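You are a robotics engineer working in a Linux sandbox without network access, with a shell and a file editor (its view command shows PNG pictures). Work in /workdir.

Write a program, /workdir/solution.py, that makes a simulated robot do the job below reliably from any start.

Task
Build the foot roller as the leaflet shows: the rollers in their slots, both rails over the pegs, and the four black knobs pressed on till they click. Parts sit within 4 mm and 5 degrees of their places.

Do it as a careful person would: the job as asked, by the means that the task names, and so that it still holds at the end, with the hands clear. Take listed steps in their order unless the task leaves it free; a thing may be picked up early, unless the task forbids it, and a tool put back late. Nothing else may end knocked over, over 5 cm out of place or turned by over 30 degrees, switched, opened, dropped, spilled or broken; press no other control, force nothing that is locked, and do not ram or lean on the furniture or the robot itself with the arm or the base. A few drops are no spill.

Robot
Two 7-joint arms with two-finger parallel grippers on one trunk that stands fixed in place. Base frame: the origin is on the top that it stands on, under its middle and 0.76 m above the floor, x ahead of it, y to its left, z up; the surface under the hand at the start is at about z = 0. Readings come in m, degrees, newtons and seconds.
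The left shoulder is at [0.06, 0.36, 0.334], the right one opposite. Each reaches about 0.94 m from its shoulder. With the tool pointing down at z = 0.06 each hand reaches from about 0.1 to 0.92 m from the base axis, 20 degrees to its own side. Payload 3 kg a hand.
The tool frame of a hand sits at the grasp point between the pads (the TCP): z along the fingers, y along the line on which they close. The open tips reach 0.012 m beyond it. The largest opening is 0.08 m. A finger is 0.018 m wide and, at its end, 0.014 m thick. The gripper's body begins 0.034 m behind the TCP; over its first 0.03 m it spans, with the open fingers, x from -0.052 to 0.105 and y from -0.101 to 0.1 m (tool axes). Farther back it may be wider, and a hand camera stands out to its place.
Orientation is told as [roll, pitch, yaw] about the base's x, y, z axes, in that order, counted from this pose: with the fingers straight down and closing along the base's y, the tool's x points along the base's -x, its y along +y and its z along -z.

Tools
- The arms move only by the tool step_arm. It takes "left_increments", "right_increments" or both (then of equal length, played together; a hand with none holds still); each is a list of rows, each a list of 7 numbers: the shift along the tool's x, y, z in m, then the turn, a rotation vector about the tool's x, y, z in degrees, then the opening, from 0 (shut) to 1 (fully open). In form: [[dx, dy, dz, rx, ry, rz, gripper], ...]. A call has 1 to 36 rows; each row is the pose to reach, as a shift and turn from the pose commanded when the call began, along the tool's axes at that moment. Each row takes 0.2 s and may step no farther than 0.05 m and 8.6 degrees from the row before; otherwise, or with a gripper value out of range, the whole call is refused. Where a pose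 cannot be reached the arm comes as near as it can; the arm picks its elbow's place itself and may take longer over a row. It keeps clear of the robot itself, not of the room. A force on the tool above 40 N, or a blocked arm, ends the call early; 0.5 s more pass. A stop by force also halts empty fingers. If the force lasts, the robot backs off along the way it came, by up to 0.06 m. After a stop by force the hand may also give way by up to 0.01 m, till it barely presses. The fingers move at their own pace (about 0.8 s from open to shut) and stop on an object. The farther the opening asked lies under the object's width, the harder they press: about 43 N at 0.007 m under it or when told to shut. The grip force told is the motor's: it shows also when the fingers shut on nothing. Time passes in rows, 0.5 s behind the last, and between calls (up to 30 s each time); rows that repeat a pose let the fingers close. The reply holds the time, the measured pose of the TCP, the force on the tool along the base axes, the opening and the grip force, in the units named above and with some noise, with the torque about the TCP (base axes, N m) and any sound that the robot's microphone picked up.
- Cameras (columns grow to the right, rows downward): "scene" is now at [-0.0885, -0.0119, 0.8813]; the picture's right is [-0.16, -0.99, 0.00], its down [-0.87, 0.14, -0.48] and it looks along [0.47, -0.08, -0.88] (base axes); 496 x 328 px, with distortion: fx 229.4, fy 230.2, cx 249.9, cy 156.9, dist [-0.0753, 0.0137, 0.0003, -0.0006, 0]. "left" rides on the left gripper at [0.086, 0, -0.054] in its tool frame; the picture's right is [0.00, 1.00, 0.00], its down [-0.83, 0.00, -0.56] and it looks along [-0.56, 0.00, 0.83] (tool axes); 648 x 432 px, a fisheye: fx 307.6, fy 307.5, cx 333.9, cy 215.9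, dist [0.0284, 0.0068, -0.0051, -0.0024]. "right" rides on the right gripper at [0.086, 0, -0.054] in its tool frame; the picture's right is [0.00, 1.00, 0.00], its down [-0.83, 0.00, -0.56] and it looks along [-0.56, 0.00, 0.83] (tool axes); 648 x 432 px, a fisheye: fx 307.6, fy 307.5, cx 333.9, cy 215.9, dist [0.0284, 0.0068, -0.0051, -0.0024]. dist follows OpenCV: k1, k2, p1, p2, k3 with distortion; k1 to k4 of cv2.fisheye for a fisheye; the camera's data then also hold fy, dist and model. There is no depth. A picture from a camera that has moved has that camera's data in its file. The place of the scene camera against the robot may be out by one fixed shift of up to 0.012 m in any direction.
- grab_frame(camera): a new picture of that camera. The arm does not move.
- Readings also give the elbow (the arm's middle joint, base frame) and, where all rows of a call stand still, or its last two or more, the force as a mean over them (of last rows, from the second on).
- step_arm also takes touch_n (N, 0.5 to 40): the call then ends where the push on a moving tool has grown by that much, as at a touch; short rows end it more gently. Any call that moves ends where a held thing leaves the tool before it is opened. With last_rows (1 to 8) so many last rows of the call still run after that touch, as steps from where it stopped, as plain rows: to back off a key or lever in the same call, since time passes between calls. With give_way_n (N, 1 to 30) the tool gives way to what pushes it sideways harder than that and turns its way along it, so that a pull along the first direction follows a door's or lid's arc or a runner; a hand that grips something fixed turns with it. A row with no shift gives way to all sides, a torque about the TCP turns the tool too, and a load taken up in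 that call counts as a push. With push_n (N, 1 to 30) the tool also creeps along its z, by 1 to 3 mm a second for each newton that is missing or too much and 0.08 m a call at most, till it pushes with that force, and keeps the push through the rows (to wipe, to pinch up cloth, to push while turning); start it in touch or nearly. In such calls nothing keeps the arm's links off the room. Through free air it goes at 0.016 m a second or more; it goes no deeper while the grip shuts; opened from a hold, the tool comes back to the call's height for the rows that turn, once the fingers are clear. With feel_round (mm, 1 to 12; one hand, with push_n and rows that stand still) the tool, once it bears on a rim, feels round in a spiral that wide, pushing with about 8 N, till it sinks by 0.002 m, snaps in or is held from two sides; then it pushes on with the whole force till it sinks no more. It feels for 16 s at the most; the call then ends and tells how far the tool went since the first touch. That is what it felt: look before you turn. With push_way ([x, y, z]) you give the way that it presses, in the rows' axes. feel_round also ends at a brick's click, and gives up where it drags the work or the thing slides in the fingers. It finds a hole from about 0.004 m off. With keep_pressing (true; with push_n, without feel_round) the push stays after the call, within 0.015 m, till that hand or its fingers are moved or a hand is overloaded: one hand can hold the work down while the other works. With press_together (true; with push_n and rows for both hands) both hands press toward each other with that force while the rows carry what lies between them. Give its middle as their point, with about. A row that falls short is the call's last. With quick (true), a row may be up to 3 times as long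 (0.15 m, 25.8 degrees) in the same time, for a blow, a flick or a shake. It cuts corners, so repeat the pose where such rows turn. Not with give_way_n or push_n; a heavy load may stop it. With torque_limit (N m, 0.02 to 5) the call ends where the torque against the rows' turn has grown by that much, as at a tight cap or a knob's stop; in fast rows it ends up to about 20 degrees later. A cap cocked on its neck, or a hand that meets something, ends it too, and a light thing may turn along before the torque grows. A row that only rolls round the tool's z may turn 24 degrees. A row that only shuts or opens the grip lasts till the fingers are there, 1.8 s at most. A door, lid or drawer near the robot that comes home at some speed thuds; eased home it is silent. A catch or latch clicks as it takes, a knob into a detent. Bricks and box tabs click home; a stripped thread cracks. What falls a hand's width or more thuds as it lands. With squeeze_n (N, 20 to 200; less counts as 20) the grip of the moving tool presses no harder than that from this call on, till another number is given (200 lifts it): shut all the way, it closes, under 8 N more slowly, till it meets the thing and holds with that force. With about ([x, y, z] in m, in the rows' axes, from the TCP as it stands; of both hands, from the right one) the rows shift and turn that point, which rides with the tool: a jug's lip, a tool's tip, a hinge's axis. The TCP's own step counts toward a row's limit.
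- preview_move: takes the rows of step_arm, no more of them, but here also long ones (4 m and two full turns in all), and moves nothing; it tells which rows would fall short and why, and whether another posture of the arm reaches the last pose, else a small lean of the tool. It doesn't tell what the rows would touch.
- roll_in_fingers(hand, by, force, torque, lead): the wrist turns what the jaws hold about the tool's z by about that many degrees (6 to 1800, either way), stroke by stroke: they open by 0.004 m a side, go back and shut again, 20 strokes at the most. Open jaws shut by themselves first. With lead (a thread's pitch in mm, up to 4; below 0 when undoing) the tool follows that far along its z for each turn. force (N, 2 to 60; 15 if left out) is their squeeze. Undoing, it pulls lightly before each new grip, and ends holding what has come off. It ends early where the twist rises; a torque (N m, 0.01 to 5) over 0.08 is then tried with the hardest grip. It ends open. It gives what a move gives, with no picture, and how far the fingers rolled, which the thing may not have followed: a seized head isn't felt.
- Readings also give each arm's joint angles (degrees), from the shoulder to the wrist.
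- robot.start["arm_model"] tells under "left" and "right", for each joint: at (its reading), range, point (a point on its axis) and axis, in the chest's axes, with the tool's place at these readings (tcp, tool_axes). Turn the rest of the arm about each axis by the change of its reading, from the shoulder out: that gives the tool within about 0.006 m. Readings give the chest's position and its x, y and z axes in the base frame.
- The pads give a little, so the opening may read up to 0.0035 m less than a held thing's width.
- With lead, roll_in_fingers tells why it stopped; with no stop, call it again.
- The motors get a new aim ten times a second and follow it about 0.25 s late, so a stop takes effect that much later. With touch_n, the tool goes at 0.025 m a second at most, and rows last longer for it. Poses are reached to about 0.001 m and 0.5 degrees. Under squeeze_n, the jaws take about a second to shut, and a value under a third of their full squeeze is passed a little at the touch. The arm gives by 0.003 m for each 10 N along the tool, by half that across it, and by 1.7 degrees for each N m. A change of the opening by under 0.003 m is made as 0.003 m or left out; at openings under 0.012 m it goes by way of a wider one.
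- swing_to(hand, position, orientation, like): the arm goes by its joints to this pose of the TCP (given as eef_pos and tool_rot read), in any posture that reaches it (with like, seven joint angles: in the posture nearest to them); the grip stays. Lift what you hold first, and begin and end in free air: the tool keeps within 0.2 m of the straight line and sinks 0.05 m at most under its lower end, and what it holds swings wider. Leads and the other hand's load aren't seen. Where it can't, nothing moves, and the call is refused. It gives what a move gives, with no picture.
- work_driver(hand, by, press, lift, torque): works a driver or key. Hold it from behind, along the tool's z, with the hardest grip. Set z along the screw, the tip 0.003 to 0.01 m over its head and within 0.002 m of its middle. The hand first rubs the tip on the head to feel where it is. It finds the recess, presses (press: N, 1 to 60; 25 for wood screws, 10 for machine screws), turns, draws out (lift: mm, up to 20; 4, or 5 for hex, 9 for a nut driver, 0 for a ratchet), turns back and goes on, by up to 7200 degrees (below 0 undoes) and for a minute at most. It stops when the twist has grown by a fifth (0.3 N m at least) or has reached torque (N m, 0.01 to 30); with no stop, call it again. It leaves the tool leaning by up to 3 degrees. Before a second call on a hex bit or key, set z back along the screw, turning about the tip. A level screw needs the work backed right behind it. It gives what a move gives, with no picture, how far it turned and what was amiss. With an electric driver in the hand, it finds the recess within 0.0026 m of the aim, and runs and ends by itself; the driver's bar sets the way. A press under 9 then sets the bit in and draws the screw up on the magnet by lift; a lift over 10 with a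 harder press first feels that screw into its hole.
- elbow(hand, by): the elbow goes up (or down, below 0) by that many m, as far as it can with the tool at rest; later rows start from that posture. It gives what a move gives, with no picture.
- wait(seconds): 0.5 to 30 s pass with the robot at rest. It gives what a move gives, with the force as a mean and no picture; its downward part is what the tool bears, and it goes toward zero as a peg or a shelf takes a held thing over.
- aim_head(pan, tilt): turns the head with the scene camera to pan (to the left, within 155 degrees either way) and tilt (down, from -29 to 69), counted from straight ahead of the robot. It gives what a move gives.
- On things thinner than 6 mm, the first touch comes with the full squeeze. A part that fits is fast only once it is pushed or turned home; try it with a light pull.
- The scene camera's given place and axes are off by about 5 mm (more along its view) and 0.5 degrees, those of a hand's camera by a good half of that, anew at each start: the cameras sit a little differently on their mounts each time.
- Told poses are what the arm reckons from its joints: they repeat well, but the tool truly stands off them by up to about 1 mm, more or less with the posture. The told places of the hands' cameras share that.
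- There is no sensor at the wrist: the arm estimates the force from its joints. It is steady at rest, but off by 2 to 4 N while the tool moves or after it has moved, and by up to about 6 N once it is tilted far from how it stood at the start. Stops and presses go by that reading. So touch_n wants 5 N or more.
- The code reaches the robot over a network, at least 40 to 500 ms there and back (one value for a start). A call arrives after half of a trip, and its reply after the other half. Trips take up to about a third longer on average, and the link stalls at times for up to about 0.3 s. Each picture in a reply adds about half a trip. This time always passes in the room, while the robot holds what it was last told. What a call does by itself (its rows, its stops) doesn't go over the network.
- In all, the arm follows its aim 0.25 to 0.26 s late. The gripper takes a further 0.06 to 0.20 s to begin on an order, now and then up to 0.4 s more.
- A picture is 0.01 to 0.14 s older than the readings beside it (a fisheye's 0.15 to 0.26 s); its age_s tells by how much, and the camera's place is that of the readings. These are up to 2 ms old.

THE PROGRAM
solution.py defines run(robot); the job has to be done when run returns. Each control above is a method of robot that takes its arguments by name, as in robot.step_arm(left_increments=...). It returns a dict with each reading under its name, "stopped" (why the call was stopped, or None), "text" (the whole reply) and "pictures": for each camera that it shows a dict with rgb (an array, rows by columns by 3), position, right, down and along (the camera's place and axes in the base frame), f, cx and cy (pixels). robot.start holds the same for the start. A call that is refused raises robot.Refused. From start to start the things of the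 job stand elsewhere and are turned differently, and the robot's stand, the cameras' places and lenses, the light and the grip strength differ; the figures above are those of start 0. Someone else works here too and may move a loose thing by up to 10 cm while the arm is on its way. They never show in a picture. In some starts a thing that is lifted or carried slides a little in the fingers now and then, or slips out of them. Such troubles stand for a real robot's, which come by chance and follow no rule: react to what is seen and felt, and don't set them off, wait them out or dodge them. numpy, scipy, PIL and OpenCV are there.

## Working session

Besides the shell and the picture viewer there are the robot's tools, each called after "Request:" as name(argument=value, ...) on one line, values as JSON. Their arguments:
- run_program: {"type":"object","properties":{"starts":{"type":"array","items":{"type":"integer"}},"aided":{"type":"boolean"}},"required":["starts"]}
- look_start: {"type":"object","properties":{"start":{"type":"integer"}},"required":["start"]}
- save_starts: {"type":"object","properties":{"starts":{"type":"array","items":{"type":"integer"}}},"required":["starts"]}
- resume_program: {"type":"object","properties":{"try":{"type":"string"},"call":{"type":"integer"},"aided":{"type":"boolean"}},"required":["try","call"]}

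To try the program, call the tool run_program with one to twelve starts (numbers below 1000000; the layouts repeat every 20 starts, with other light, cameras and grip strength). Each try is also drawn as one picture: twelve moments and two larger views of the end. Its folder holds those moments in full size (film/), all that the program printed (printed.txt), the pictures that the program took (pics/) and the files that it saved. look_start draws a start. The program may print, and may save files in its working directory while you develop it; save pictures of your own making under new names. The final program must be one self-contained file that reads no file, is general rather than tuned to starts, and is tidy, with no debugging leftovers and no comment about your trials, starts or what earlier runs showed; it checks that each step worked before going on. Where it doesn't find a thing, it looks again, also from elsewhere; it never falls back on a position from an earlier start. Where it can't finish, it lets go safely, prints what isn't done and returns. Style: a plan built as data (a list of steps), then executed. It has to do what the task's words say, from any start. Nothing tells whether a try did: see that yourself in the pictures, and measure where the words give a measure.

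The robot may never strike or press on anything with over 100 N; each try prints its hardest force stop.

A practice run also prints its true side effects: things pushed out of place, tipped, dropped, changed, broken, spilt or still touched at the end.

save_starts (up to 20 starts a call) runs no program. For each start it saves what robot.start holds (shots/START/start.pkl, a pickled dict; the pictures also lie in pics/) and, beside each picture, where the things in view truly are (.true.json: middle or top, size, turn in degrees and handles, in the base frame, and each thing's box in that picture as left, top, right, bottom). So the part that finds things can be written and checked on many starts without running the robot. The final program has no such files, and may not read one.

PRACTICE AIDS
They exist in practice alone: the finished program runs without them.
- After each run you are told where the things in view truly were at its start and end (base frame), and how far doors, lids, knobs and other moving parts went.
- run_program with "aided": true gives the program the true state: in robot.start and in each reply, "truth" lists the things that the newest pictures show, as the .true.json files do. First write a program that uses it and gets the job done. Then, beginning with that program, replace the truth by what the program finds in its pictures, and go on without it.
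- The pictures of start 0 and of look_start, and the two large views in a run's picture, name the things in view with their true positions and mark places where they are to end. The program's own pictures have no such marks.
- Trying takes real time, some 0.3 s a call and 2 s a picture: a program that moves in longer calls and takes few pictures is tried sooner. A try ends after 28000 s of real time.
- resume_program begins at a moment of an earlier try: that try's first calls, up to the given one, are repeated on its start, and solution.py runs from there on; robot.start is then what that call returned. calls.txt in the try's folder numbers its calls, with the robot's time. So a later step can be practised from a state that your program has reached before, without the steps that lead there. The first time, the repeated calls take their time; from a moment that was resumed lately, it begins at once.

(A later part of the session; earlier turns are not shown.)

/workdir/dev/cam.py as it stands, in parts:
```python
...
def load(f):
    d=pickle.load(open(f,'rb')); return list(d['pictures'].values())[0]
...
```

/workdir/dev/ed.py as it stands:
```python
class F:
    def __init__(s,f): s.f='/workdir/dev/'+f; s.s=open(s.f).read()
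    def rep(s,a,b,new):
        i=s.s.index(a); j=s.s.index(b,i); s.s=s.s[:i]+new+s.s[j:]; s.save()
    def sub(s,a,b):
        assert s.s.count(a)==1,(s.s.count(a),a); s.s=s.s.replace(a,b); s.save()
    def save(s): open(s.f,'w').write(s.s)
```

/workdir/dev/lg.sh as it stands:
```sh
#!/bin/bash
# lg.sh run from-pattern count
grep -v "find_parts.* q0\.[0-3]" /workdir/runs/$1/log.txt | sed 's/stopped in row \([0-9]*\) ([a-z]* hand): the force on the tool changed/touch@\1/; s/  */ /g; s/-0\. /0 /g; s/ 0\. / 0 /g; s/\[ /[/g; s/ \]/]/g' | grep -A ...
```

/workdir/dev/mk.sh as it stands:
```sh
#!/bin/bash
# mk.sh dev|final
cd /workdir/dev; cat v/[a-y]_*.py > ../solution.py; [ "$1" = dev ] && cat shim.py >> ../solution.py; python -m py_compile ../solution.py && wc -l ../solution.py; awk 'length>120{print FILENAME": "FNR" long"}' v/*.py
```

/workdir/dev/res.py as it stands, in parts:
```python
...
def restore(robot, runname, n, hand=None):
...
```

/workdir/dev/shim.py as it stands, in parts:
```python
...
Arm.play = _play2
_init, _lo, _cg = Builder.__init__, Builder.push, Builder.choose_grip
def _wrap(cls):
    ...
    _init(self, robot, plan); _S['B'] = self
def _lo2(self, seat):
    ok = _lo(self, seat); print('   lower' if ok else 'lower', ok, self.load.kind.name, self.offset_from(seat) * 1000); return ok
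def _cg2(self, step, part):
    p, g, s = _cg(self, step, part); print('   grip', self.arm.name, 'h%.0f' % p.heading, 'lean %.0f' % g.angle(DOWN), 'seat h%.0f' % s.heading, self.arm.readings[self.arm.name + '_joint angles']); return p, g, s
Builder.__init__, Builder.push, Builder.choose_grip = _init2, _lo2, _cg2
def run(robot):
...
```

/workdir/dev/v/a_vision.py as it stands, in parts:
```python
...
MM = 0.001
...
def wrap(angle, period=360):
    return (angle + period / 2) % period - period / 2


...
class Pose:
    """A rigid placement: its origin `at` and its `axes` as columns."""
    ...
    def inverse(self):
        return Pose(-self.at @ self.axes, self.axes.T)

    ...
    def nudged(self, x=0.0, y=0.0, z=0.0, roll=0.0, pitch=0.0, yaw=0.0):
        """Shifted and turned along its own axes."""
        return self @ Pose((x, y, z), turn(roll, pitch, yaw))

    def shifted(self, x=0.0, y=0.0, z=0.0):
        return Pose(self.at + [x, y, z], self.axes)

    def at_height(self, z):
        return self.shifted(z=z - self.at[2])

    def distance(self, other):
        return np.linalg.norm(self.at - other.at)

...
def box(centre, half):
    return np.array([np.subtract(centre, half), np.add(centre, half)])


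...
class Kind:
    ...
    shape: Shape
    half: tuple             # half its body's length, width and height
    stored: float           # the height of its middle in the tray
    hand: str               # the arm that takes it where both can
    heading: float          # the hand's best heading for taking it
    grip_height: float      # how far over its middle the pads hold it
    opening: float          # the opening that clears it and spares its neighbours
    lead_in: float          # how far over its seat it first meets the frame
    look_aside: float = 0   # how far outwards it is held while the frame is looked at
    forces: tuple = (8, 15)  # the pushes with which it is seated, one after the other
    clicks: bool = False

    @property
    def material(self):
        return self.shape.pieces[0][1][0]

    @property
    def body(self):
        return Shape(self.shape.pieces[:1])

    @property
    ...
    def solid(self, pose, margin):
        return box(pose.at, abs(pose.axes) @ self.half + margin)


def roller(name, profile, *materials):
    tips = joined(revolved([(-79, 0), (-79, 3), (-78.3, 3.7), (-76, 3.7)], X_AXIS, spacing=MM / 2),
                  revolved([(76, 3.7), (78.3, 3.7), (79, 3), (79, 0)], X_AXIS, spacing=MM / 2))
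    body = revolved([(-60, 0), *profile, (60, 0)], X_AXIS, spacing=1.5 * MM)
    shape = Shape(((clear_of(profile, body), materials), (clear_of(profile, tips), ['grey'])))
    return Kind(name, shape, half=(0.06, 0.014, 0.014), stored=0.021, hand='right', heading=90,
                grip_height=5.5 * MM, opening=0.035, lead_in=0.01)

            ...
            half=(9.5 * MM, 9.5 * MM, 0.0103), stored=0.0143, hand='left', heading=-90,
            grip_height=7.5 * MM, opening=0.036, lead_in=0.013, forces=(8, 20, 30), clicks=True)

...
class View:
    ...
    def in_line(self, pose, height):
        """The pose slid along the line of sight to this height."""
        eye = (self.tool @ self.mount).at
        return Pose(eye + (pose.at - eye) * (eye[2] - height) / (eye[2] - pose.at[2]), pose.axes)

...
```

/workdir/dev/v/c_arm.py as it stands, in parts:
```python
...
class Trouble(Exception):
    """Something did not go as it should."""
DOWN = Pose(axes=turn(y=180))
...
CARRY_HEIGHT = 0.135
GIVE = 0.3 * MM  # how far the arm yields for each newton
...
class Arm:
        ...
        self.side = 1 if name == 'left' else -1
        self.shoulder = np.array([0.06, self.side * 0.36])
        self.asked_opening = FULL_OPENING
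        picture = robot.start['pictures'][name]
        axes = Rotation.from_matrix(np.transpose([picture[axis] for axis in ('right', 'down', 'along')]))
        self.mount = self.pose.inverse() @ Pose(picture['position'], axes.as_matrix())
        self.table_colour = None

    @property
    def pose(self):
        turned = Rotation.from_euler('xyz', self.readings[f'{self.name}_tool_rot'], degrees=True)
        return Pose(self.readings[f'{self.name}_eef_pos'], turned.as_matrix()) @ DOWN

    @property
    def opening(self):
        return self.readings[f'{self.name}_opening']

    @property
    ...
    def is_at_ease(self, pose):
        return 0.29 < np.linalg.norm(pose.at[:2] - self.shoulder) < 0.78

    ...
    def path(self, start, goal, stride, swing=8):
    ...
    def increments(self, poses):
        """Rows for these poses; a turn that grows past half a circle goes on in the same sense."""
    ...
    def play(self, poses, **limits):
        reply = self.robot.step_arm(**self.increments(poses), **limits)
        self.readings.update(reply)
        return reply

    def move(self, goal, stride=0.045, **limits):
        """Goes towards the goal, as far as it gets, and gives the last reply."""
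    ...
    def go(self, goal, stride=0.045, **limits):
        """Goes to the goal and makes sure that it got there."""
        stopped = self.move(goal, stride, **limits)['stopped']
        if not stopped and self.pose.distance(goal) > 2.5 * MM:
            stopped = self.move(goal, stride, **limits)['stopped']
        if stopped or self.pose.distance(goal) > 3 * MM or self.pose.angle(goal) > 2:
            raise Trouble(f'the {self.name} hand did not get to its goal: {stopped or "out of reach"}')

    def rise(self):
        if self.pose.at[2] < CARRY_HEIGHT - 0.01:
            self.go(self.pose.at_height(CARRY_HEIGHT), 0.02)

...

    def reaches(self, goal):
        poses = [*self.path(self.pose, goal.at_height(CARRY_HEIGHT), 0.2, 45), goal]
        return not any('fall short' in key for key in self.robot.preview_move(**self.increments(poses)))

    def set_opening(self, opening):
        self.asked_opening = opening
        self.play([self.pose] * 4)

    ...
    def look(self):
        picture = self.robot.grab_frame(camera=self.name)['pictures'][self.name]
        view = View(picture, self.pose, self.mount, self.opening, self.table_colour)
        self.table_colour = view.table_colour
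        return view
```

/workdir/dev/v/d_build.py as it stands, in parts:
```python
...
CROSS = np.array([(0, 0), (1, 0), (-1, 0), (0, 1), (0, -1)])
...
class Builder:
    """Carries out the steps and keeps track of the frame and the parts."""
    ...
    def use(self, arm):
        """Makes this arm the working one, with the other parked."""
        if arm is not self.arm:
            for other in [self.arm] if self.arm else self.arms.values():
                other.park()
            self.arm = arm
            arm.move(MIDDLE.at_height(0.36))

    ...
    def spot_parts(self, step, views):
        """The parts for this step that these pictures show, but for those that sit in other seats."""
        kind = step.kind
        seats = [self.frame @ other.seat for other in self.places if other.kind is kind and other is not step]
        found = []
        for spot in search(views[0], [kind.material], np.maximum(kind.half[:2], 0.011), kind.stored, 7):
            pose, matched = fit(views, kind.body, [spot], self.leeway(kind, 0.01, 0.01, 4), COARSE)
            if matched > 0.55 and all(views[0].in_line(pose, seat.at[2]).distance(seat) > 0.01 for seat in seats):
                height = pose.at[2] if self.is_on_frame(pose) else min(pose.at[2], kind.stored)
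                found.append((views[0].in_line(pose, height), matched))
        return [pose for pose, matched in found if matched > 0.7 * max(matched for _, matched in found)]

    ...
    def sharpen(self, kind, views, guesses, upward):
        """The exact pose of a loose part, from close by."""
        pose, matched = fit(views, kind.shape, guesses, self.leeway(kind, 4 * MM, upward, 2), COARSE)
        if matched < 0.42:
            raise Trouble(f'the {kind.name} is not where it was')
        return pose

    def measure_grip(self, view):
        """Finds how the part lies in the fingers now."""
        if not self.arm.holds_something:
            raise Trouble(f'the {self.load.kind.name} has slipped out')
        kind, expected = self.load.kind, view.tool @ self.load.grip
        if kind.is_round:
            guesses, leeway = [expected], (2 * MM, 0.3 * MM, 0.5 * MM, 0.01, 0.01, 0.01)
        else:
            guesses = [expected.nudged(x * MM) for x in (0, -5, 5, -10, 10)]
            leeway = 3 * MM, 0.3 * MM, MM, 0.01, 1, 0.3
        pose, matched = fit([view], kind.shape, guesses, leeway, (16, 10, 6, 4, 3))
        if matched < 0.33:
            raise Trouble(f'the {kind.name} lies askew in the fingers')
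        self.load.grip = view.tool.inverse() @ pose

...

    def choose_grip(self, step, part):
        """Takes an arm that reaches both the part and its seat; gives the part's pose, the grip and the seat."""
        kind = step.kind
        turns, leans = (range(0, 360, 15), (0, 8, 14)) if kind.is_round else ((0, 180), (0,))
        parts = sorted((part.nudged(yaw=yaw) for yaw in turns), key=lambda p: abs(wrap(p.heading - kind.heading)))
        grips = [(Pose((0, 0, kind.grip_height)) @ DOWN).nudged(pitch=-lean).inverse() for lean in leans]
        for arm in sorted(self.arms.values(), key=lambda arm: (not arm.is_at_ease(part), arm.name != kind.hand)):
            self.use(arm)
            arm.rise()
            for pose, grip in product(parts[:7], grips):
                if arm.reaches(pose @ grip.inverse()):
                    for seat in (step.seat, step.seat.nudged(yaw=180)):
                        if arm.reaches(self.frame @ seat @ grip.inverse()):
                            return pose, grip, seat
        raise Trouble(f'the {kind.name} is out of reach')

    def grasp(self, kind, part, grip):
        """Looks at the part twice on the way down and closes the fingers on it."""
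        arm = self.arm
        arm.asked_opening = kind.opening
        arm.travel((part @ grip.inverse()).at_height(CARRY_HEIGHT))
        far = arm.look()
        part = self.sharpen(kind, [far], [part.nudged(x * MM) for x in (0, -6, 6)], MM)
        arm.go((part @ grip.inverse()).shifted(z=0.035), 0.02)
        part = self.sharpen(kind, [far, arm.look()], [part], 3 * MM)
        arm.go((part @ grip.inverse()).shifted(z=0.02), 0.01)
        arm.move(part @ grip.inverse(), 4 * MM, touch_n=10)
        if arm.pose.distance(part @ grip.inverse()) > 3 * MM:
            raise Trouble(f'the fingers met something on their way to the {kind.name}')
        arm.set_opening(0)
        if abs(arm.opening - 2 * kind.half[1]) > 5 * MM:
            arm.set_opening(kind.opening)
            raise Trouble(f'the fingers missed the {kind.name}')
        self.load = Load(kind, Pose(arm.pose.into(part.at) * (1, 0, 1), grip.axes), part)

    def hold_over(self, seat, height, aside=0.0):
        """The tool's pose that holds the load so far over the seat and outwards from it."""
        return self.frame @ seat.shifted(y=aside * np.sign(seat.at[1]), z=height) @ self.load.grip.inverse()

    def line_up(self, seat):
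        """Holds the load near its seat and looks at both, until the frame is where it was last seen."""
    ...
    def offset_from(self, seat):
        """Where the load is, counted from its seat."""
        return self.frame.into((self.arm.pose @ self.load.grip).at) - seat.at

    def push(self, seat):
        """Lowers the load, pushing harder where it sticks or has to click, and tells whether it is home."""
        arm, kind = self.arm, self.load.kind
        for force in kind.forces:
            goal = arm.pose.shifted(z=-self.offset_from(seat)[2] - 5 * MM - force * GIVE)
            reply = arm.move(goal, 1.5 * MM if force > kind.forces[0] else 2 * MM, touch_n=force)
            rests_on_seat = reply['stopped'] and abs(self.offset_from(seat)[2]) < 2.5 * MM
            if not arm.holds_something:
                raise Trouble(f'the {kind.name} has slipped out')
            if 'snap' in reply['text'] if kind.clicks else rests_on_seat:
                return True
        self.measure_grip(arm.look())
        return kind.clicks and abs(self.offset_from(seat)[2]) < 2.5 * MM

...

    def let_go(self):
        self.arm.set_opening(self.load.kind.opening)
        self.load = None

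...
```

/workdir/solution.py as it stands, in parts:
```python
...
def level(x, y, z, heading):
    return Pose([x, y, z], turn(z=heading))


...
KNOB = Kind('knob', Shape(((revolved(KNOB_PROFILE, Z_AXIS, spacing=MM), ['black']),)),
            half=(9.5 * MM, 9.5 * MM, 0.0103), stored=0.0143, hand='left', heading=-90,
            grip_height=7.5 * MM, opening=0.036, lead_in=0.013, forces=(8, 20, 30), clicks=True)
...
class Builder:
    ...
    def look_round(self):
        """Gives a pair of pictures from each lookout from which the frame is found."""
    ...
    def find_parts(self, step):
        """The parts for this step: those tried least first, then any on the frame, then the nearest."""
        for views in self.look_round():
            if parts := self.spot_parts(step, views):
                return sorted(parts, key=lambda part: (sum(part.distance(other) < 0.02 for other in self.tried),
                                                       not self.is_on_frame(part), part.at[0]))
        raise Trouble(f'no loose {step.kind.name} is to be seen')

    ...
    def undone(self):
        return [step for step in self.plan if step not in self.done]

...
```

View /workdir/pics/m.png

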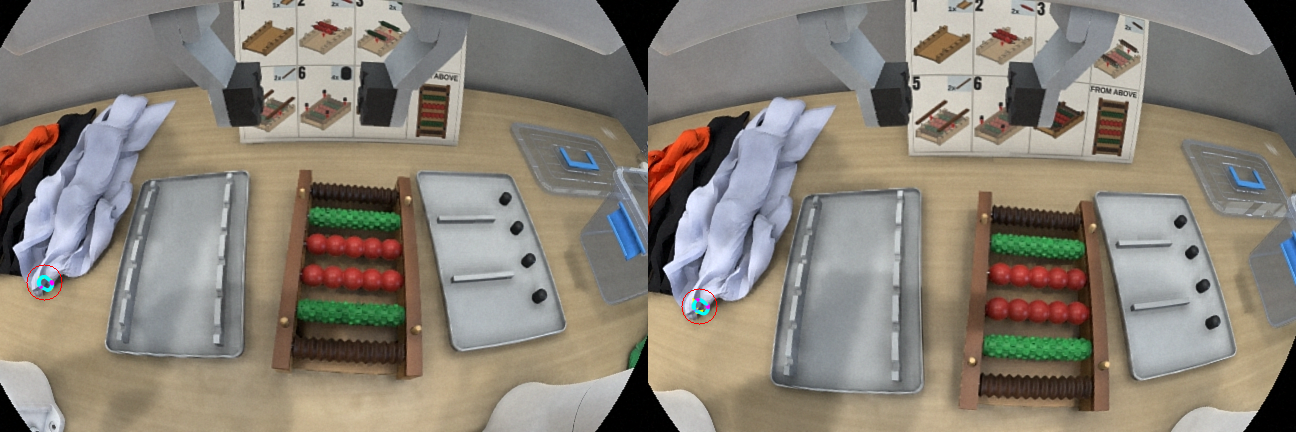

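```bash
cd /workdir/dev; cat > t34.py <<'E'
import glob,re,sys,collections,numpy as np
np.set_printoptions(precision=2,suppress=True,linewidth=200)
D=collections.defaultdict(list)
for pat in sys.argv[1:]:
  for f in glob.glob(f'../runs/{pat}/log.txt'):
    for l in open(f):
        m=re.match(r'\s+v\d+ (\w+) ([a-z ]+) q([\d.]+) .* err \[(.*?)\]',l)
        if m:
            e=np.array([float(x) for x in m.group(4).split()]); D[m.group(1),m.group(2),np.hypot(*e[:2])<(25 if 'spot' in m.group(1) else 4)].append(float(m.group(3)))
for k in sorted(D):
    q=np.sort(D[k]); print(k,len(q),q[:6] if k[2] else q[::-1][:6],'med %.2f'%np.median(q))
E
python t34.py '012_*'
```

```text
('is_seated', 'beaded roller', np.True_) 66 [0.72 0.73 0.75 0.77 0.79 0.79] med 0.91
('is_seated', 'knob', np.True_) 36 [0.9  0.93 0.93 0.95 0.95 0.95] med 0.99
('is_seated', 'knobbly roller', np.True_) 67 [0.67 0.67 0.67 0.68 0.7  0.7 ] med 0.75
('is_seated', 'rail', np.True_) 42 [0.59 0.59 0.63 0.64 0.66 0.67] med 0.94
('is_seated', 'ribbed roller', np.True_) 67 [0.37 0.43 0.48 0.49 0.5  0.5 ] med 0.75
('measure_grip', 'beaded roller', np.True_) 24 [0.64 0.67 0.72 0.74 0.74 0.75] med 0.77
('measure_grip', 'knob', np.False_) 10 [0.71 0.7  0.69 0.66 0.66 0.64] med 0.65
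('measure_grip', 'knob', np.True_) 80 [0.71 0.72 0.74 0.76 0.78 0.79] med 0.93
('measure_grip', 'knobbly roller', np.True_) 24 [0.56 0.59 0.59 0.59 0.6  0.61] med 0.65
('measure_grip', 'rail', np.True_) 24 [0.7  0.72 0.73 0.76 0.82 0.82] med 0.88
('measure_grip', 'ribbed roller', np.True_) 24 [0.62 0.62 0.66 0.66 0.69 0.69] med 0.73
('sharpen', 'beaded roller', np.True_) 48 [0.67 0.68 0.68 0.68 0.69 0.7 ] med 0.79
('sharpen', 'knob', np.False_) 1 [0.43] med 0.43
('sharpen', 'knob', np.True_) 113 [0.52 0.53 0.55 0.55 0.56 0.66] med 1.00
('sharpen', 'knobbly roller', np.True_) 48 [0.54 0.56 0.57 0.6  0.62 0.62] med 0.73
('sharpen', 'rail', np.True_) 50 [0.94 0.95 0.95 0.95 0.95 0.96] med 1.00
('sharpen', 'ribbed roller', np.True_) 48 [0.47 0.54 0.54 0.56 0.56 0.56] med 0.66
('spot_frame', 'frame', np.False_) 1 [0.22] med 0.22
('spot_frame', 'frame', np.True_) 151 [0.7  0.71 0.72 0.72 0.72 0.74] med 0.90
('spot_parts', 'beaded roller', np.False_) 26 [0.54 0.54 0.46 0.45 0.35 0.34] med 0.29
('spot_parts', 'beaded roller', np.True_) 24 [0.92 0.92 0.92 0.93 0.93 0.94] med 0.95
('spot_parts', 'knob', np.False_) 87 [0.78 0.76 0.76 0.71 0.68 0.66] med 0.42
('spot_parts', 'knob', np.True_) 116 [0.5  0.8  0.81 0.91 0.91 0.94] med 1.00
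('spot_parts', 'knobbly roller', np.False_) 12 [0.29 0.27 0.27 0.24 0.23 0.23] med 0.23
('spot_parts', 'knobbly roller', np.True_) 24 [0.68 0.83 0.86 0.87 0.87 0.88] med 0.92
('spot_parts', 'rail', np.False_) 2 [0.42 0.3 ] med 0.36
('spot_parts', 'rail', np.True_) 26 [0.93 0.97 0.97 0.98 0.99 0.99] med 1.00
('spot_parts', 'ribbed roller', np.True_) 24 [0.62 0.76 0.77 0.78 0.85 0.85] med 0.91
('track_frame', 'frame', np.True_) 272 [0.45 0.46 0.47 0.47 0.47 0.48] med 0.80
```

```bash
cd /workdir/dev; cat > t35.py <<'E'
import glob,re,sys,collections,numpy as np
np.set_printoptions(precision=2,suppress=True,linewidth=200)
D=collections.defaultdict(list)
for pat in sys.argv[1:]:
  for f in glob.glob(f'../runs/{pat}/log.txt'):
    k=0
    for l in open(f):
        if l.startswith('STEP'): k=0
        m=re.match(r'\s+v\d+ (sharpen|measure_grip) ([a-z ]+) q([\d.]+) .* err \[(.*?)\]',l)
        if m:
            k+=1; e=np.array([float(x) for x in m.group(4).split()])
            if k<4 and float(m.group(3))>(0.75 if m.group(2)=='knob' else 0): D[m.group(2),k].append(e)
for k in sorted(D):
    e=np.array(D[k]); print(k,len(e),e.mean(0),e.std(0),abs(e).max(0))
E
python t35.py '012_*'
```

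```text
('beaded roller', 1) 24 [ 0.01  1.11 -1.68] [0.53 0.53 0.9 ] [1.6 2.3 3. ]
('beaded roller', 2) 24 [ 0.02  0.67 -0.21] [0.49 0.52 0.52] [1.4 1.9 1.2]
('beaded roller', 3) 24 [0.13 0.57 0.25] [0.42 0.56 0.4 ] [1.2 1.5 1.1]
('knob', 1) 51 [-0.29 -0.69 -1.86] [0.55 0.88 1.67] [1.5 2.7 5.7]
('knob', 2) 51 [-0.22  0.48  0.57] [0.46 0.47 0.72] [1.3 1.6 2.5]
('knob', 3) 49 [-0.17 -0.04  0.29] [0.85 0.42 0.49] [2.  1.1 1.5]
('knobbly roller', 1) 24 [ 0.12  0.5  -0.54] [0.44 0.53 1.13] [1.3 1.3 3.3]
('knobbly roller', 2) 24 [ 0.07  0.26 -0.43] [0.42 0.45 0.36] [1.1 1.3 1.1]
('knobbly roller', 3) 24 [ 0.08  0.87 -0.45] [0.4  0.48 0.45] [0.8 1.8 1.3]
('rail', 1) 25 [ 0.08 -0.48 -0.59] [0.73 0.77 1.45] [1.6 2.8 4.1]
('rail', 2) 25 [-0.12 -0.45  0.27] [0.58 0.78 0.72] [1.5 2.9 1.9]
('rail', 3) 24 [-0.1  -0.25  0.37] [0.56 0.78 0.82] [1.5 2.6 3.3]
('ribbed roller', 1) 24 [ 0.06  1.25 -2.35] [0.41 0.41 0.79] [0.9 2.  3.5]
('ribbed roller', 2) 24 [ 0.08  0.7  -0.62] [0.36 0.43 0.35] [0.8 1.4 1.7]
('ribbed roller', 3) 24 [0.13 0.53 0.23] [0.33 0.54 0.35] [0.8 1.6 1.1]
```

```bash
cd /workdir/dev; python - <<'E'
from ed import F
f=F('v/a_vision.py')
f.rep("    look_aside: float = 0 ","    @property\n    def material", '''    look_aside: float = 0   # how far outwards it is held while the frame is looked at
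    clarity: float = 0.66   # how well its outline usually matches a picture of it
    clicks: bool = False

''')
f.sub("forces=(8, 20, 30), clicks=True)","clarity=1.0, clicks=True)")
f=F('v/c_arm.py')
f.rep("    def reaches(self, goal):","    def set_opening", '''    def reaches(self, *goals):
        """Tells whether the arm can travel to these goals, one after the other."""
        poses = [self.pose]
        for goal in goals:
            above = goal.at_height(CARRY_HEIGHT)
            poses += [*self.path(poses[-1], above, 0.2, 45), goal, above]
        return not any('fall short' in key for key in self.robot.preview_move(**self.increments(poses[1:])))

    def feel_round(self):
        """Pushes down lightly and circles till the load sinks."""
        return self.play([self.pose] * 4, push_n=5, push_way=(-self.pose.axes[2]).tolist(), feel_round=3.5)

''')
f=F('v/d_build.py')
f.sub("            if matched > 0.55 and all(views[0].in_line(pose, seat.at[2]).distance(seat) > 0.01 for seat in seats):\n",
"            is_free = all(views[0].in_line(pose, seat.at[2]).distance(seat) > 0.01 for seat in seats)\n            if is_free and matched > 0.8 * kind.clarity:\n")
f.sub("if matched > 0.7 * max(","if matched > 0.85 * max(")
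f.sub("if matched < 0.42:","if matched < 0.64 * kind.clarity:")
f.sub("if matched < 0.33:","if matched < 0.5 * kind.clarity:")
f.rep("    def choose_grip(","    def grasp(", '''    def choose_grip(self, step, part):
        """Takes an arm that reaches both the part and its seat; gives the part's pose, the grip and the seat."""
        kind = step.kind
        if kind.is_round:
            ways = sorted(product(range(-45, 46, 15), (0, 8, 14, 20)), key=lambda way: abs(way[0]) / 4 + way[1])
        else:
            ways = [(0, 0), (180, 0)]
        part = part.nudged(yaw=-wrap(part.heading - kind.heading, 360) if kind.is_round else
                           180 * (abs(wrap(part.heading - kind.heading)) > 90))
        for arm in sorted(self.arms.values(), key=lambda arm: (not arm.is_at_ease(part), arm.name != kind.hand)):
            self.use(arm)
            arm.rise()
            for (yaw, lean), seat in product(ways, (step.seat, step.seat.nudged(yaw=180))):
                pose, hand = part.nudged(yaw=yaw), (Pose((0, 0, kind.grip_height)) @ DOWN).nudged(pitch=-lean)
                if arm.reaches(pose @ hand, self.frame @ seat @ hand):
                    return pose, hand.inverse(), seat
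        raise Trouble(f'the {kind.name} is out of reach')

''')
f.rep("    def push(self, seat):","    def let_go(", '''    def is_down(self, seat, margin):
        return abs(self.offset_from(seat)[2]) < margin

    def lower(self, seat, force, stride=2 * MM):
        """Lowers the load towards its seat till it bears with this force, and gives the reply."""
        depth = self.offset_from(seat)[2] + 5 * MM + force * GIVE
        reply = self.arm.move(self.arm.pose.shifted(z=-depth), stride, touch_n=force)
        self.check_hold()
        return reply

    def lay_in(self, seat):
        """Lowers a roller or a rail and tells whether it has come to rest on its seat."""
        return any(self.lower(seat, force)['stopped'] and self.is_down(seat, 2.5 * MM) for force in (8, 15))

    def press_on(self, seat):
        """Lowers a knob, presses it once it is over its peg, and tells whether it is home."""
        heard = self.lower(seat, 6)['text']
        if not self.is_down(seat, 4 * MM):
            heard += self.arm.feel_round()['text']
        if not self.is_down(seat, 4 * MM):
            return False
        if 'snap' in heard or any('snap' in self.lower(seat, force, 1.5 * MM)['text'] for force in (20, 30)):
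            return True
        self.measure_grip(self.arm.look())
        return np.linalg.norm(self.offset_from(seat)) < 5 * MM

    def insert(self, seat):
        """Brings the load home, trying round the seat if it does not go in at once."""
        push = self.press_on if self.load.kind.clicks else self.lay_in
        if np.linalg.norm(self.offset_from(seat)) < 5 * MM and push(seat):
            return
        for x, y in 1.5 * MM * CROSS:
            self.line_up(seat)
            for height in (8 * MM, 3 * MM):
                self.arm.go(self.hold_over(seat.shifted(x, y), self.load.kind.lead_in + height), 0.01)
            if push(seat):
                return
        raise Trouble(f'the {self.load.kind.name} does not go into its seat')

''')
f.sub('''    def measure_grip(self, view):
        """Finds how the part lies in the fingers now."""
        if not self.arm.holds_something:
            raise Trouble(f'the {self.load.kind.name} has slipped out')
''','''    def check_hold(self):
        if not self.arm.holds_something:
            raise Trouble(f'the {self.load.kind.name} has slipped out')

    def measure_grip(self, view):
        """Finds how the part lies in the fingers now."""
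        self.check_hold()
''')
f=F('shim.py')
f.sub("_init, _lo, _cg = Builder.__init__, Builder.push, Builder.choose_grip","_init, _cg = Builder.__init__, Builder.choose_grip")
f.rep("def _lo2(self, seat):","def _cg2",'''def _lw(fn):
    def g(self, seat):
        ok = fn(self, seat); print('   lower' if ok else 'lower', ok, self.load.kind.name, self.offset_from(seat) * 1000); return ok
    return g
Builder.lay_in, Builder.press_on = _lw(Builder.lay_in), _lw(Builder.press_on)
''')
f.sub("Builder.__init__, Builder.push, Builder.choose_grip = _init2, _lo2, _cg2","Builder.__init__, Builder.choose_grip = _init2, _cg2")
E
./mk.sh dev
```

```text
1093 ../solution.py
```

```bash
cd /workdir/dev; python - <<'E'
from ed import F
f=F('v/d_build.py')
f.rep("    def choose_grip(","    def grasp(", '''    def choose_grip(self, step, part):
        """Takes an arm that reaches both the part and its seat; gives the part's pose, the grip and the seat."""
        kind, seats = step.kind, (step.seat, step.seat.nudged(yaw=180))
        for arm in sorted(self.arms.values(), key=lambda arm: (not arm.is_at_ease(part), arm.name != kind.hand)):
            self.use(arm)
            arm.rise()
            for (pose, lean), seat in product(kind.ways_to_take(part), seats):
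                hand = (Pose((0, 0, kind.grip_height)) @ DOWN).nudged(pitch=-lean)
                if arm.reaches(pose @ hand, self.frame @ seat @ hand):
                    return pose, hand.inverse(), seat
        raise Trouble(f'the {kind.name} is out of reach')

''')
f=F('v/a_vision.py')
f.sub('''        return box(pose.at, abs(pose.axes) @ self.half + margin)
''','''        return box(pose.at, abs(pose.axes) @ self.half + margin)

    def ways_to_take(self, part):
        """Pairs of the part's pose, turned into itself, and a lean of the hand; the best first."""
        def aside(pose):
            return abs(wrap(pose.heading - self.heading))
        yaws, leans = (range(0, 360, 15), (0, 8, 14, 20)) if self.is_round else ((0, 180), (0,))
        poses = sorted((part.nudged(yaw=yaw) for yaw in yaws), key=aside)[:7]
        return sorted(product(poses, leans), key=lambda way: aside(way[0]) / 4 + way[1])
''')
E
./mk.sh dev
```

```text
1095 ../solution.py
```

Request:
run_program(starts=[76,55,60,71], aided=true)

```text
start 76: the program ran to its end; ended at 459 s after 350 calls; force stops 0; side effects: none; picture: runs/016_start76/film.png
truly, at the start (base frame, m): foot roller frame middle [0.309, -0.128, 0.034], turned -96.0 degrees; ribbed roller middle [0.311, 0.114, 0.021], turned 4.0 degrees; knobbly roller middle [0.217, 0.107, 0.021], turned 4.0 degrees; beaded roller middle [0.264, 0.11, 0.021], turned 4.0 degrees; beaded roller middle [0.405, 0.121, 0.021], turned 4.0 degrees; knobbly roller middle [0.453, 0.125, 0.021], turned -176.0 degrees; ribbed roller middle [0.36, 0.118, 0.021], turned -176.0 degrees; keeper rail middle [0.34, -0.296, 0.021], turned -90.0 degrees; keeper rail middle [0.34, -0.35, 0.021], turned -90.0 degrees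; press knob middle [0.25, -0.413, 0.014], turned -90.0 degrees; press knob middle [0.31, -0.413, 0.014], turned -90.0 degrees; press knob middle [0.37, -0.413, 0.014], turned -90.0 degrees; press knob middle [0.43, -0.413, 0.014], turned -90.0 degrees; table box left latch middle [0.287, -0.527, 0.119], turned to 148.0 degrees (shut 0.0, open 150.0); foot roller leaflet middle [0.665, -0.153, 0.133], turned -90.0 degrees; right foot roller parts tray middle [0.34, -0.353, 0.008], turned -90.0 degrees
truly, at the end (base frame, m): foot roller frame middle [0.308, -0.129, 0.034], turned -96.0 degrees; ribbed roller middle [0.199, -0.118, 0.038], turned -6.0 degrees; knobbly roller middle [0.243, -0.123, 0.038], turned 174.0 degrees; beaded roller middle [0.285, -0.127, 0.038], turned 174.0 degrees; beaded roller middle [0.33, -0.132, 0.038], turned -6.0 degrees; knobbly roller middle [0.373, -0.137, 0.038], turned -6.0 degrees; ribbed roller middle [0.417, -0.14, 0.038], turned 174.0 degrees; keeper rail middle [0.3, -0.2, 0.049], turned -96.0 degrees; keeper rail middle [0.316, -0.058, 0.049], turned -96.0 degrees; press knob middle [0.212, -0.191, 0.065], turned -157.0 degrees; press knob middle [0.228, -0.048, 0.065], turned 174.0 degrees; press knob middle [0.387, -0.21, 0.065], turned -6.0 degrees; press knob middle [0.403, -0.066, 0.065], turned -6.0 degrees
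truly, parts that move: table box left latch turns from 0 (shut) to 150 (open) degrees: 148 at the start, 148 to 148 on the way, 148 at the end; table box carry handle turns from 0 (shut) to 92 (open) degrees: -0 at the start, -0 to -0 on the way, -0 at the end
 
end t 459.2 views 68

start 55: the program ran to its end; ended at 547 s after 306 calls; force stops 0; side effects: none; picture: runs/016_start55/film.png
truly, at the start (base frame, m): foot roller frame middle [0.361, -0.069, 0.034], turned -93.0 degrees; ribbed roller middle [0.368, 0.163, 0.021], turned -1.0 degrees; knobbly roller middle [0.274, 0.165, 0.021], turned -1.0 degrees; beaded roller middle [0.321, 0.164, 0.021], turned -1.0 degrees; beaded roller middle [0.462, 0.162, 0.021], turned -1.0 degrees; knobbly roller middle [0.511, 0.161, 0.021], turned 179.0 degrees; ribbed roller middle [0.417, 0.162, 0.021], turned 179.0 degrees; keeper rail middle [0.35, -0.24, 0.021], turned -86.0 degrees; keeper rail middle [0.355, -0.294, 0.021], turned -86.0 degrees; press knob middle [0.27, -0.363, 0.014], turned -86.0 degrees; press knob middle [0.329, -0.359, 0.014], turned -86.0 degrees; press knob middle [0.389, -0.354, 0.014], turned -86.0 degrees; press knob middle [0.449, -0.35, 0.014], turned -86.0 degrees; table box left latch middle [0.337, -0.477, 0.119], turned to 148.0 degrees (shut 0.0, open 150.0); foot roller leaflet middle [0.683, -0.071, 0.133], turned -91.0 degrees; right foot roller parts tray middle [0.355, -0.297, 0.008], turned -86.0 degrees
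truly, at the end (base frame, m): foot roller frame middle [0.358, -0.068, 0.034], turned -94.0 degrees; ribbed roller middle [0.248, -0.062, 0.038], turned -4.0 degrees; knobbly roller middle [0.293, -0.064, 0.038], turned 177.0 degrees; beaded roller middle [0.336, -0.067, 0.038], turned -4.0 degrees; beaded roller middle [0.38, -0.07, 0.038], turned -4.0 degrees; knobbly roller middle [0.423, -0.072, 0.038], turned 177.0 degrees; ribbed roller middle [0.468, -0.075, 0.038], turned 176.0 degrees; keeper rail middle [0.354, -0.14, 0.049], turned -93.0 degrees; keeper rail middle [0.363, 0.003, 0.049], turned -93.0 degrees; press knob middle [0.266, -0.135, 0.065], turned -178.0 degrees; press knob middle [0.274, 0.009, 0.065], turned -179.0 degrees; press knob middle [0.441, -0.145, 0.065], turned 2.0 degrees; press knob middle [0.45, -0.002, 0.065], turned 1.0 degrees; table box left latch middle [0.337, -0.477, 0.119], turned to 148.0 degrees (shut 0.0, open 150.0)
truly, parts that move: table box left latch turns from 0 (shut) to 150 (open) degrees: 148 at the start, 148 to 148 on the way, 148 at the end; table box carry handle turns from 0 (shut) to 92 (open) degrees: -0 at the start, -0 to -0 on the way, -0 at the end
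 
end t 546.8 views 70

start 60: the program ran to its end; ended at 461 s after 318 calls; force stops 0; side effects: none; picture: runs/016_start60/film.png
truly, at the start (base frame, m): foot roller frame middle [0.322, -0.034, 0.034], turned -94.0 degrees; ribbed roller middle [0.316, 0.194, 0.021], turned -4.0 degrees; knobbly roller middle [0.223, 0.201, 0.021], turned -4.0 degrees; beaded roller middle [0.269, 0.198, 0.021], turned -4.0 degrees; beaded roller middle [0.41, 0.187, 0.021], turned -4.0 degrees; knobbly roller middle [0.459, 0.184, 0.021], turned 176.0 degrees; ribbed roller middle [0.365, 0.191, 0.021], turned 176.0 degrees; keeper rail middle [0.338, -0.197, 0.021], turned -93.0 degrees; keeper rail middle [0.335, -0.251, 0.021], turned -93.0 degrees; press knob middle [0.242, -0.309, 0.014], turned -93.0 degrees; press knob middle [0.302, -0.312, 0.014], turned -93.0 degrees; press knob middle [0.362, -0.315, 0.014], turned -93.0 degrees; press knob middle [0.422, -0.318, 0.014], turned -93.0 degrees; table box left latch middle [0.287, -0.427, 0.119], turned to 148.0 degrees (shut 0.0, open 150.0); foot roller leaflet middle [0.657, -0.065, 0.133], turned -86.0 degrees; table box carry handle middle [0.537, -0.59, 0.018], turned to -0.0 degrees (shut 0.0, open 92.0)
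truly, at the end (base frame, m): foot roller frame middle [0.322, -0.033, 0.034], turned -94.0 degrees; ribbed roller middle [0.212, -0.025, 0.038], turned -4.0 degrees; knobbly roller middle [0.256, -0.028, 0.038], turned -5.0 degrees; beaded roller middle [0.3, -0.032, 0.038], turned -5.0 degrees; beaded roller middle [0.344, -0.036, 0.038], turned -4.0 degrees; knobbly roller middle [0.387, -0.039, 0.038], turned -5.0 degrees; ribbed roller middle [0.431, -0.043, 0.038], turned 175.0 degrees; keeper rail middle [0.327, 0.038, 0.049], turned -94.0 degrees; keeper rail middle [0.316, -0.105, 0.049], turned -95.0 degrees; press knob middle [0.228, -0.098, 0.065], turned -169.0 degrees; press knob middle [0.239, 0.045, 0.065], turned 173.0 degrees; press knob middle [0.404, -0.112, 0.065], turned -8.0 degrees; press knob middle [0.415, 0.032, 0.065], turned -9.0 degrees
truly, parts that move: table box left latch turns from 0 (shut) to 150 (open) degrees: 148 at the start, 148 to 148 on the way, 148 at the end; table box carry handle turns from 0 (shut) to 92 (open) degrees: -0 at the start, -0 to -0 on the way, -0 at the end
the rail at +0, +72 mm on the frame: the left hand did not get to its goal: stopped in row 4 (left hand): the held thing left the tool; the commanded pose is now the measured one 
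end t 460.9 views 72

start 71: the program ran to its end; ended at 463 s after 329 calls; force stops 0; side effects: none; picture: runs/016_start71/film.png
truly, at the start (base frame, m): foot roller frame middle [0.41, -0.089, 0.034], turned -89.0 degrees; ribbed roller middle [0.35, 0.15, 0.021], turned -6.0 degrees; knobbly roller middle [0.256, 0.159, 0.021], turned -6.0 degrees; beaded roller middle [0.303, 0.155, 0.021], turned -6.0 degrees; beaded roller middle [0.444, 0.141, 0.021], turned -6.0 degrees; knobbly roller middle [0.492, 0.137, 0.021], turned 175.0 degrees; ribbed roller middle [0.398, 0.146, 0.021], turned 175.0 degrees; keeper rail middle [0.336, -0.271, 0.021], turned -80.0 degrees; keeper rail middle [0.345, -0.324, 0.021], turned -80.0 degrees; press knob middle [0.267, -0.402, 0.014], turned -80.0 degrees; press knob middle [0.326, -0.392, 0.014], turned -80.0 degrees; press knob middle [0.385, -0.381, 0.014], turned -80.0 degrees; press knob middle [0.444, -0.371, 0.014], turned -80.0 degrees; table box left latch middle [0.337, -0.477, 0.119], turned to 148.0 degrees (shut 0.0, open 150.0); foot roller leaflet middle [0.694, -0.08, 0.133], turned -85.0 degrees; storage box middle [0.34, -0.65, 0.08], turned -89.0 degrees
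truly, at the end (base frame, m): foot roller frame middle [0.408, -0.09, 0.034], turned -89.0 degrees; ribbed roller middle [0.299, -0.092, 0.038], turned 2.0 degrees; knobbly roller middle [0.343, -0.091, 0.038], turned -179.0 degrees; beaded roller middle [0.387, -0.09, 0.038], turned -179.0 degrees; beaded roller middle [0.43, -0.09, 0.038], turned 1.0 degrees; knobbly roller middle [0.474, -0.088, 0.038], turned 1.0 degrees; ribbed roller middle [0.518, -0.088, 0.038], turned -179.0 degrees; keeper rail middle [0.41, -0.161, 0.049], turned -89.0 degrees; keeper rail middle [0.407, -0.018, 0.049], turned -89.0 degrees; press knob middle [0.322, -0.163, 0.065], turned -156.0 degrees; press knob middle [0.319, -0.02, 0.065], turned -164.0 degrees; press knob middle [0.498, -0.16, 0.065], turned 15.0 degrees; press knob middle [0.495, -0.016, 0.065], turned 17.0 degrees; table box left latch middle [0.337, -0.477, 0.119], turned to 148.0 degrees (shut 0.0, open 150.0)
truly, parts that move: table box left latch turns from 0 (shut) to 150 (open) degrees: 148 at the start, 148 to 148 on the way, 148 at the end; table box carry handle turns from 0 (shut) to 92 (open) degrees: -0 at the start, -0 to -0 on the way, -0 at the end
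 
end t 463.2 views 68
```

```bash
cd /workdir/dev; ./lg.sh 016_start60 "STEP the rail at +0, +72" 22 200; echo; for r in ../runs/016_*; do echo == $r; awk '/STEP the knob at/{k=1} k' $r/log.txt | grep -E "touch_n': (6|20|30)|feel_round|lower|grip (left|right)" | sed 's/  */ /g' | awk '/lower/{printf "%s\n", $0; next} /grip/{printf "%s %s %s %s ", $2,$3,$5,$7; next} {match($0,/(touch|push)_n.: [0-9]+/); f=substr($0,RSTART+10,RLENGTH-10); match($0,/ at \[[^]]*\]/); a=substr($0,RSTART,RLENGTH-1); n=split(a,b," "); printf "%s:%s%s ", ($0~/feel/?"feel":f), b[n], ($0~/snap/?"S":"")}' | cut -c1-150; done; grep -l "left the tool" ../runs/*/log.txt; grep -h "slid" ../runs/*/log.txt | head
```

```text
STEP the rail at +0, +72 mm on the frame t 283.2
 grip left h-3 lean 0 seat h-0 [-58.0, -31.6, 119.7, 128.5, 42.1, 43.1, 28.0]
 v49 sharpen rail q1.00 at [336.1 -196.8 20.3] h-2.9 d [-2.6 1.4 0] [0. 0.3 0.1] err [-1.9 0.2 -0.7] 0.1
 v50 sharpen rail q0.99 at [336.5 -196.9 20.3] h-2.9 d [0.4 0 0] [0 0.1 0] err [-1.5 0.1 -0.7] 0.1
 t291 l {'touch_n': 10} at [337.1 -196.8 27.8] off [0.5 0.1 0] F [1.4, 2.1, 1.9] op 34.1 
 t292 l at [337.1 -196.8 27.6] off [0 0. -0.2] F [1.4, 2.2, 1.9] op 17.2 
 t294 l at [336.8 -197. 88.5] off [-0.3 -0.2 -46.5] F [0.8, 1.1, 0.8] op 0.0 stopped in row 4 (left hand): the held thing left the tool; 
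the rail at +0, +72 mm on the frame: the left hand did not get to its goal: stopped in row 4 (left hand): the held thing left the tool; the commanded pose is now the measured one
 t295 l at [336.8 -197.1 88.4] off [0 -0.1 -0.1] F [0.8, 1.1, 1.0] op 34.1 
STEP the rail at +0, +72 mm on the frame t 296.8
 v52 spot_frame frame q0.94 at [321.2 -33.7 -0.2] h-4.4 d [-1.5 -2.9 -0.2] [0 -0.1 0.9] err [-0.8 1.3 -0.2] -0.4
 v52 spot_parts rail q0.99 at [337.1 -202. 20.8] h0.3 d [-0.9 0 -0.2] [0 0.5 -1.9] err [-0.9 1. -0.2] 0.3
 v52 spot_parts rail q0.98 at [315.8 -105.2 49.9] h-4.4 d [-1.2 0.7 28.9] [0 0.7 0.9] err [-1.2 0.8 0.9] -0.4
 grip left h0 lean 0 seat h-0 [-0.1, -31.0, 55.9, 135.7, 28.0, 65.6, 39.2]
 v53 sharpen rail q1.00 at [336.7 -202.9 20.9] h0.4 d [-0.4 -0.9 0.1] [0 0 0.1] err [-1.3 0.1 -0.1] 0.4
 v54 sharpen rail q0.99 at [336.9 -203. 20.3] h0.4 d [0.3 -0.1 -0.6] [0 -0.2 0] err [-1.1 0 -0.7] 0.4
 t310 l {'touch_n': 10} at [337. -203. 28.1] off [0 0 0.3] F [0.2, 2.3, 1.4] op 34.1 
 t312 l at [336.9 -202.3 27.8] off [-0.1 0.7 -0.3] F [0.0, 2.7, 0.6] op 17.2 
 v55 measure_grip rail q0.93 at [329.3 67.7 96.8] h-4.4 d [0.3 0 0.1] [0 -0.2 -0.1] err [-0.7 -0.3 -0.2] -0.4
 v55 track_frame frame q0.68 at [321.4 -34.5 -0.2] h-4.0 d [0.3 -0.8 -0.2] [0.2 -0.1 0.4] err [-0.6 0.5 -0.2] 0.0
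 t324 l {'touch_n': 8} at [326.1 37. 56.3] off [0.5 -0.8 7.3] F [0.4, 1.6, 1.7] op 17.2 touch@16 
 lower True rail [0.2 -0.1 -0.1]
 t326 l at [326.1 36.9 56.2] off [0 -0.1 -0.1] F [0.4, 1.7, 1.9] op 34.1 

== ../runs/016_start55
left h-90 8 h180 6:83.8 feel:73.5 20:71.9S  lower True knob [-2.5 1.1 0.1]
left h-90 0 h180 6:83.1 feel:72.9 20:71.5S  lower True knob [-0.3 0.7 0.2]
right h-90 0 h-0 6:82.8 feel:72.9 20:71.7S  lower True knob [-1. -0.8 0.2]
right h-90 0 h-0 6:73. 20:72.1S  lower True knob [-0.4 0.4 0. ]
== ../runs/016_start60
left h-105 8 h180 6:74.3 20:70.6S  lower True knob [ 0.6 0.1 -1.9]
left h-90 0 h180 6:84.5 feel:73.4 20:70.4S  lower True knob [ 0.8 0.7 -1.3]
left h-90 0 h-0 6:75.3 20:71.S  lower True knob [ 0.2 -0.3 -2.3]
left h-90 0 h-0 6:74. 20:69.4S  lower True knob [ 0.2 0.3 -3.2]
== ../runs/016_start71
left h-105 14 h180 6:72.9 20:71.2S  lower True knob [ 0.4 -0.2 0.4]
left h-90 8 h180 6:82.9 feel:73.1 20:70.8S  lower True knob [-0.5 -0.3 -1.1]
right h-90 0 h-0 6:72.9 20:70.6S  lower True knob [ 0.5 -0.1 -1.8]
right h-90 0 h-0 6:74.1 20:70.7S  lower True knob [-0.1 0.1 -2. ]
== ../runs/016_start76
left h-120 20 h180 6:73.4 20:71.9S  lower True knob [ 0.4 -0.1 0.1]
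left h-90 8 h180 6:73.5 20:72.S  lower True knob [ 0.4 1. -0.3]
right h-90 0 h-0 6:73.3 20:70.5S  lower True knob [ 0.1 -0.3 -2.4]
right h-90 0 h-0 6:82.6 feel:73.1 20:70.8S  lower True knob [-0.4 -0.9 -1.2]
../runs/012_start67/log.txt
../runs/016_start60/log.txt
```

```bash
cd /workdir/dev; grep -n "STEP the knob at -88, -72" -A2 ../runs/016_start55/log.txt | cut -c1-100; T=$(grep "STEP the knob at -88, -72" ../runs/016_start55/log.txt | awk '{print $NF}'); awk -v t=$T '$2>t-2 && $2<t+8' ../runs/016_start55/calls.txt
cat > x2.py <<'E'
def run(robot):
    import sys
    sys.stdout, out = open('log.txt', 'w', buffering=1), sys.stdout
    B = restore(robot, '016_start55', 53); step = B.undone[0]
    parts = B.find_parts(step)
    for part, (h, f) in zip(parts, ((0.04, 0), (0.06, 0), (0.11, 0.3), (0.11, 0.7))):
        part, grip, seat = B.choose_grip(step, part); B.grasp(KNOB, part, grip); arm = B.arm
        arm.go(arm.pose.shifted(z=h), 0.02)
        if f:
            path = arm.path(arm.pose, B.hold_over(seat, 0.07), 0.045); arm.play(path[:int(len(path) * f)])
        B.let_go(); arm.rise(); v = arm.look()
        print(v.n, arm.pose.at, [t['centre'] for t in v.truth if t['name'] == 'press knob'], file=out)
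    B.use(B.arms['left'])
    for views in B.look_round(): print(views[-1].n, [t['centre'] for t in views[-1].truth if t['name'] == 'press knob'], file=out)
    for t in [t for t in views[0].truth if t['name'] == 'press knob']:
        for z in (0.135, 0.07):
            B.arm.rise(); B.arm.move(level(*t['centre'][:2], 0.135, -90) @ DOWN); B.arm.move(level(*t['centre'][:2], max(z, t['centre'][2] + 0.05), -90) @ DOWN); B.arm.look()
    B.arm.rise(); sys.stdout = out
E
cat v/[a-y]_*.py shim.py res.py x2.py > ../solution.py
```

```text
141:STEP the knob at -88, -72 mm on the frame t 364.1
142-   v56 spot_frame frame q0.82 at [361.  -69.4   1. ] h-2.4 d [ 2.1 -2.3  1. ] [0.  0.1 0.4] err 
143-   v56 spot_parts knob q1.00 at [ 450.1 -349.2   14.7] h-0.0 d [ 4.1 -3.2  0.4] [-0. -0. -0.] er
203 362.2 s step_arm
204 364.1 s step_arm
205 364.3 s grab_frame
206 367.5 s step_arm
207 367.8 s grab_frame
208 369.3 s step_arm
209 369.7 s grab_frame
210 371.8 s preview_move
```

```bash
cd /workdir/dev; sed -i "s/'016_start55', 53/'016_start55', 55/" x2.py; cat v/[a-y]_*.py shim.py res.py x2.py > ../solution.py; python -m py_compile ../solution.py
```

```text
(no output)
```

Request:
resume_program(try="016_start55", call=205, aided=true)

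```text
start 55: the program ran to its end; ended at 537 s after 114 calls; force stops 0; side effects: none; picture: runs/017_start55/film.png
truly, at the start (base frame, m): foot roller frame middle [0.361, -0.069, 0.034], turned -93.0 degrees; ribbed roller middle [0.368, 0.163, 0.021], turned -1.0 degrees; knobbly roller middle [0.274, 0.165, 0.021], turned -1.0 degrees; beaded roller middle [0.321, 0.164, 0.021], turned -1.0 degrees; beaded roller middle [0.462, 0.162, 0.021], turned -1.0 degrees; knobbly roller middle [0.511, 0.161, 0.021], turned 179.0 degrees; ribbed roller middle [0.417, 0.162, 0.021], turned 179.0 degrees; keeper rail middle [0.35, -0.24, 0.021], turned -86.0 degrees; keeper rail middle [0.355, -0.294, 0.021], turned -86.0 degrees; press knob middle [0.27, -0.363, 0.014], turned -86.0 degrees; press knob middle [0.329, -0.359, 0.014], turned -86.0 degrees; press knob middle [0.389, -0.354, 0.014], turned -86.0 degrees; press knob middle [0.449, -0.35, 0.014], turned -86.0 degrees; table box left latch middle [0.337, -0.477, 0.119], turned to 148.0 degrees (shut 0.0, open 150.0); foot roller leaflet middle [0.683, -0.071, 0.133], turned -91.0 degrees; right foot roller parts tray middle [0.355, -0.297, 0.008], turned -86.0 degrees
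truly, at the end (base frame, m): foot roller frame middle [0.361, -0.069, 0.034], turned -93.0 degrees; ribbed roller middle [0.251, -0.064, 0.038], turned -3.0 degrees; knobbly roller middle [0.296, -0.066, 0.038], turned 177.0 degrees; beaded roller middle [0.34, -0.068, 0.038], turned -3.0 degrees; beaded roller middle [0.384, -0.071, 0.038], turned -3.0 degrees; knobbly roller middle [0.427, -0.073, 0.038], turned 177.0 degrees; ribbed roller middle [0.472, -0.075, 0.038], turned 177.0 degrees; keeper rail middle [0.358, -0.141, 0.049], turned -93.0 degrees; keeper rail middle [0.366, 0.003, 0.049], turned -93.0 degrees; press knob middle [0.269, -0.364, 0.014], turned -86.0 degrees; press knob middle [0.329, -0.359, 0.014], turned -86.0 degrees; press knob middle [0.357, -0.293, 0.014], turned -3.0 degrees; press knob middle [0.327, -0.304, 0.013], turned -10.0 degrees; right foot roller parts tray middle [0.355, -0.297, 0.008], turned -86.0 degrees; table box left latch middle [0.337, -0.477, 0.119], turned to 148.0 degrees (shut 0.0, open 150.0); storage box middle [0.34, -0.65, 0.08], turned -89.0 degrees
truly, parts that move: table box left latch turns from 0 (shut) to 150 (open) degrees: 148 at the start, 148 to 148 on the way, 148 at the end; table box carry handle turns from 0 (shut) to 92 (open) degrees: -0 at the start, -0 to -0 on the way, -0 at the end
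505 [ 0.3 -0.4  0.1] [[0.269, -0.364, 0.014], [0.329, -0.359, 0.014], [0.389, -0.354, 0.014], [0.449, -0.35, 0.014]]
508 [ 0.3 -0.4  0.1] [[0.269, -0.364, 0.014], [0.329, -0.359, 0.014], [0.389, -0.354, 0.014], [0.449, -0.35, 0.014]]
511 [ 0.4 -0.3  0.1] [[0.269, -0.364, 0.014], [0.329, -0.359, 0.014], [0.355, -0.291, 0.014], [0.449, -0.35, 0.014]]
514 [ 0.3 -0.2  0.1] [[0.269, -0.364, 0.014], [0.329, -0.359, 0.014], [0.357, -0.293, 0.014], [0.327, -0.304, 0.013]]
516 [[0.269, -0.364, 0.014], [0.329, -0.359, 0.014], [0.357, -0.293, 0.014], [0.327, -0.304, 0.013]]
518 [[0.269, -0.364, 0.014], [0.329, -0.359, 0.014], [0.357, -0.293, 0.014], [0.327, -0.304, 0.013]]
520 [[0.269, -0.364, 0.014], [0.329, -0.359, 0.014], [0.357, -0.293, 0.014], [0.327, -0.304, 0.013]]
```

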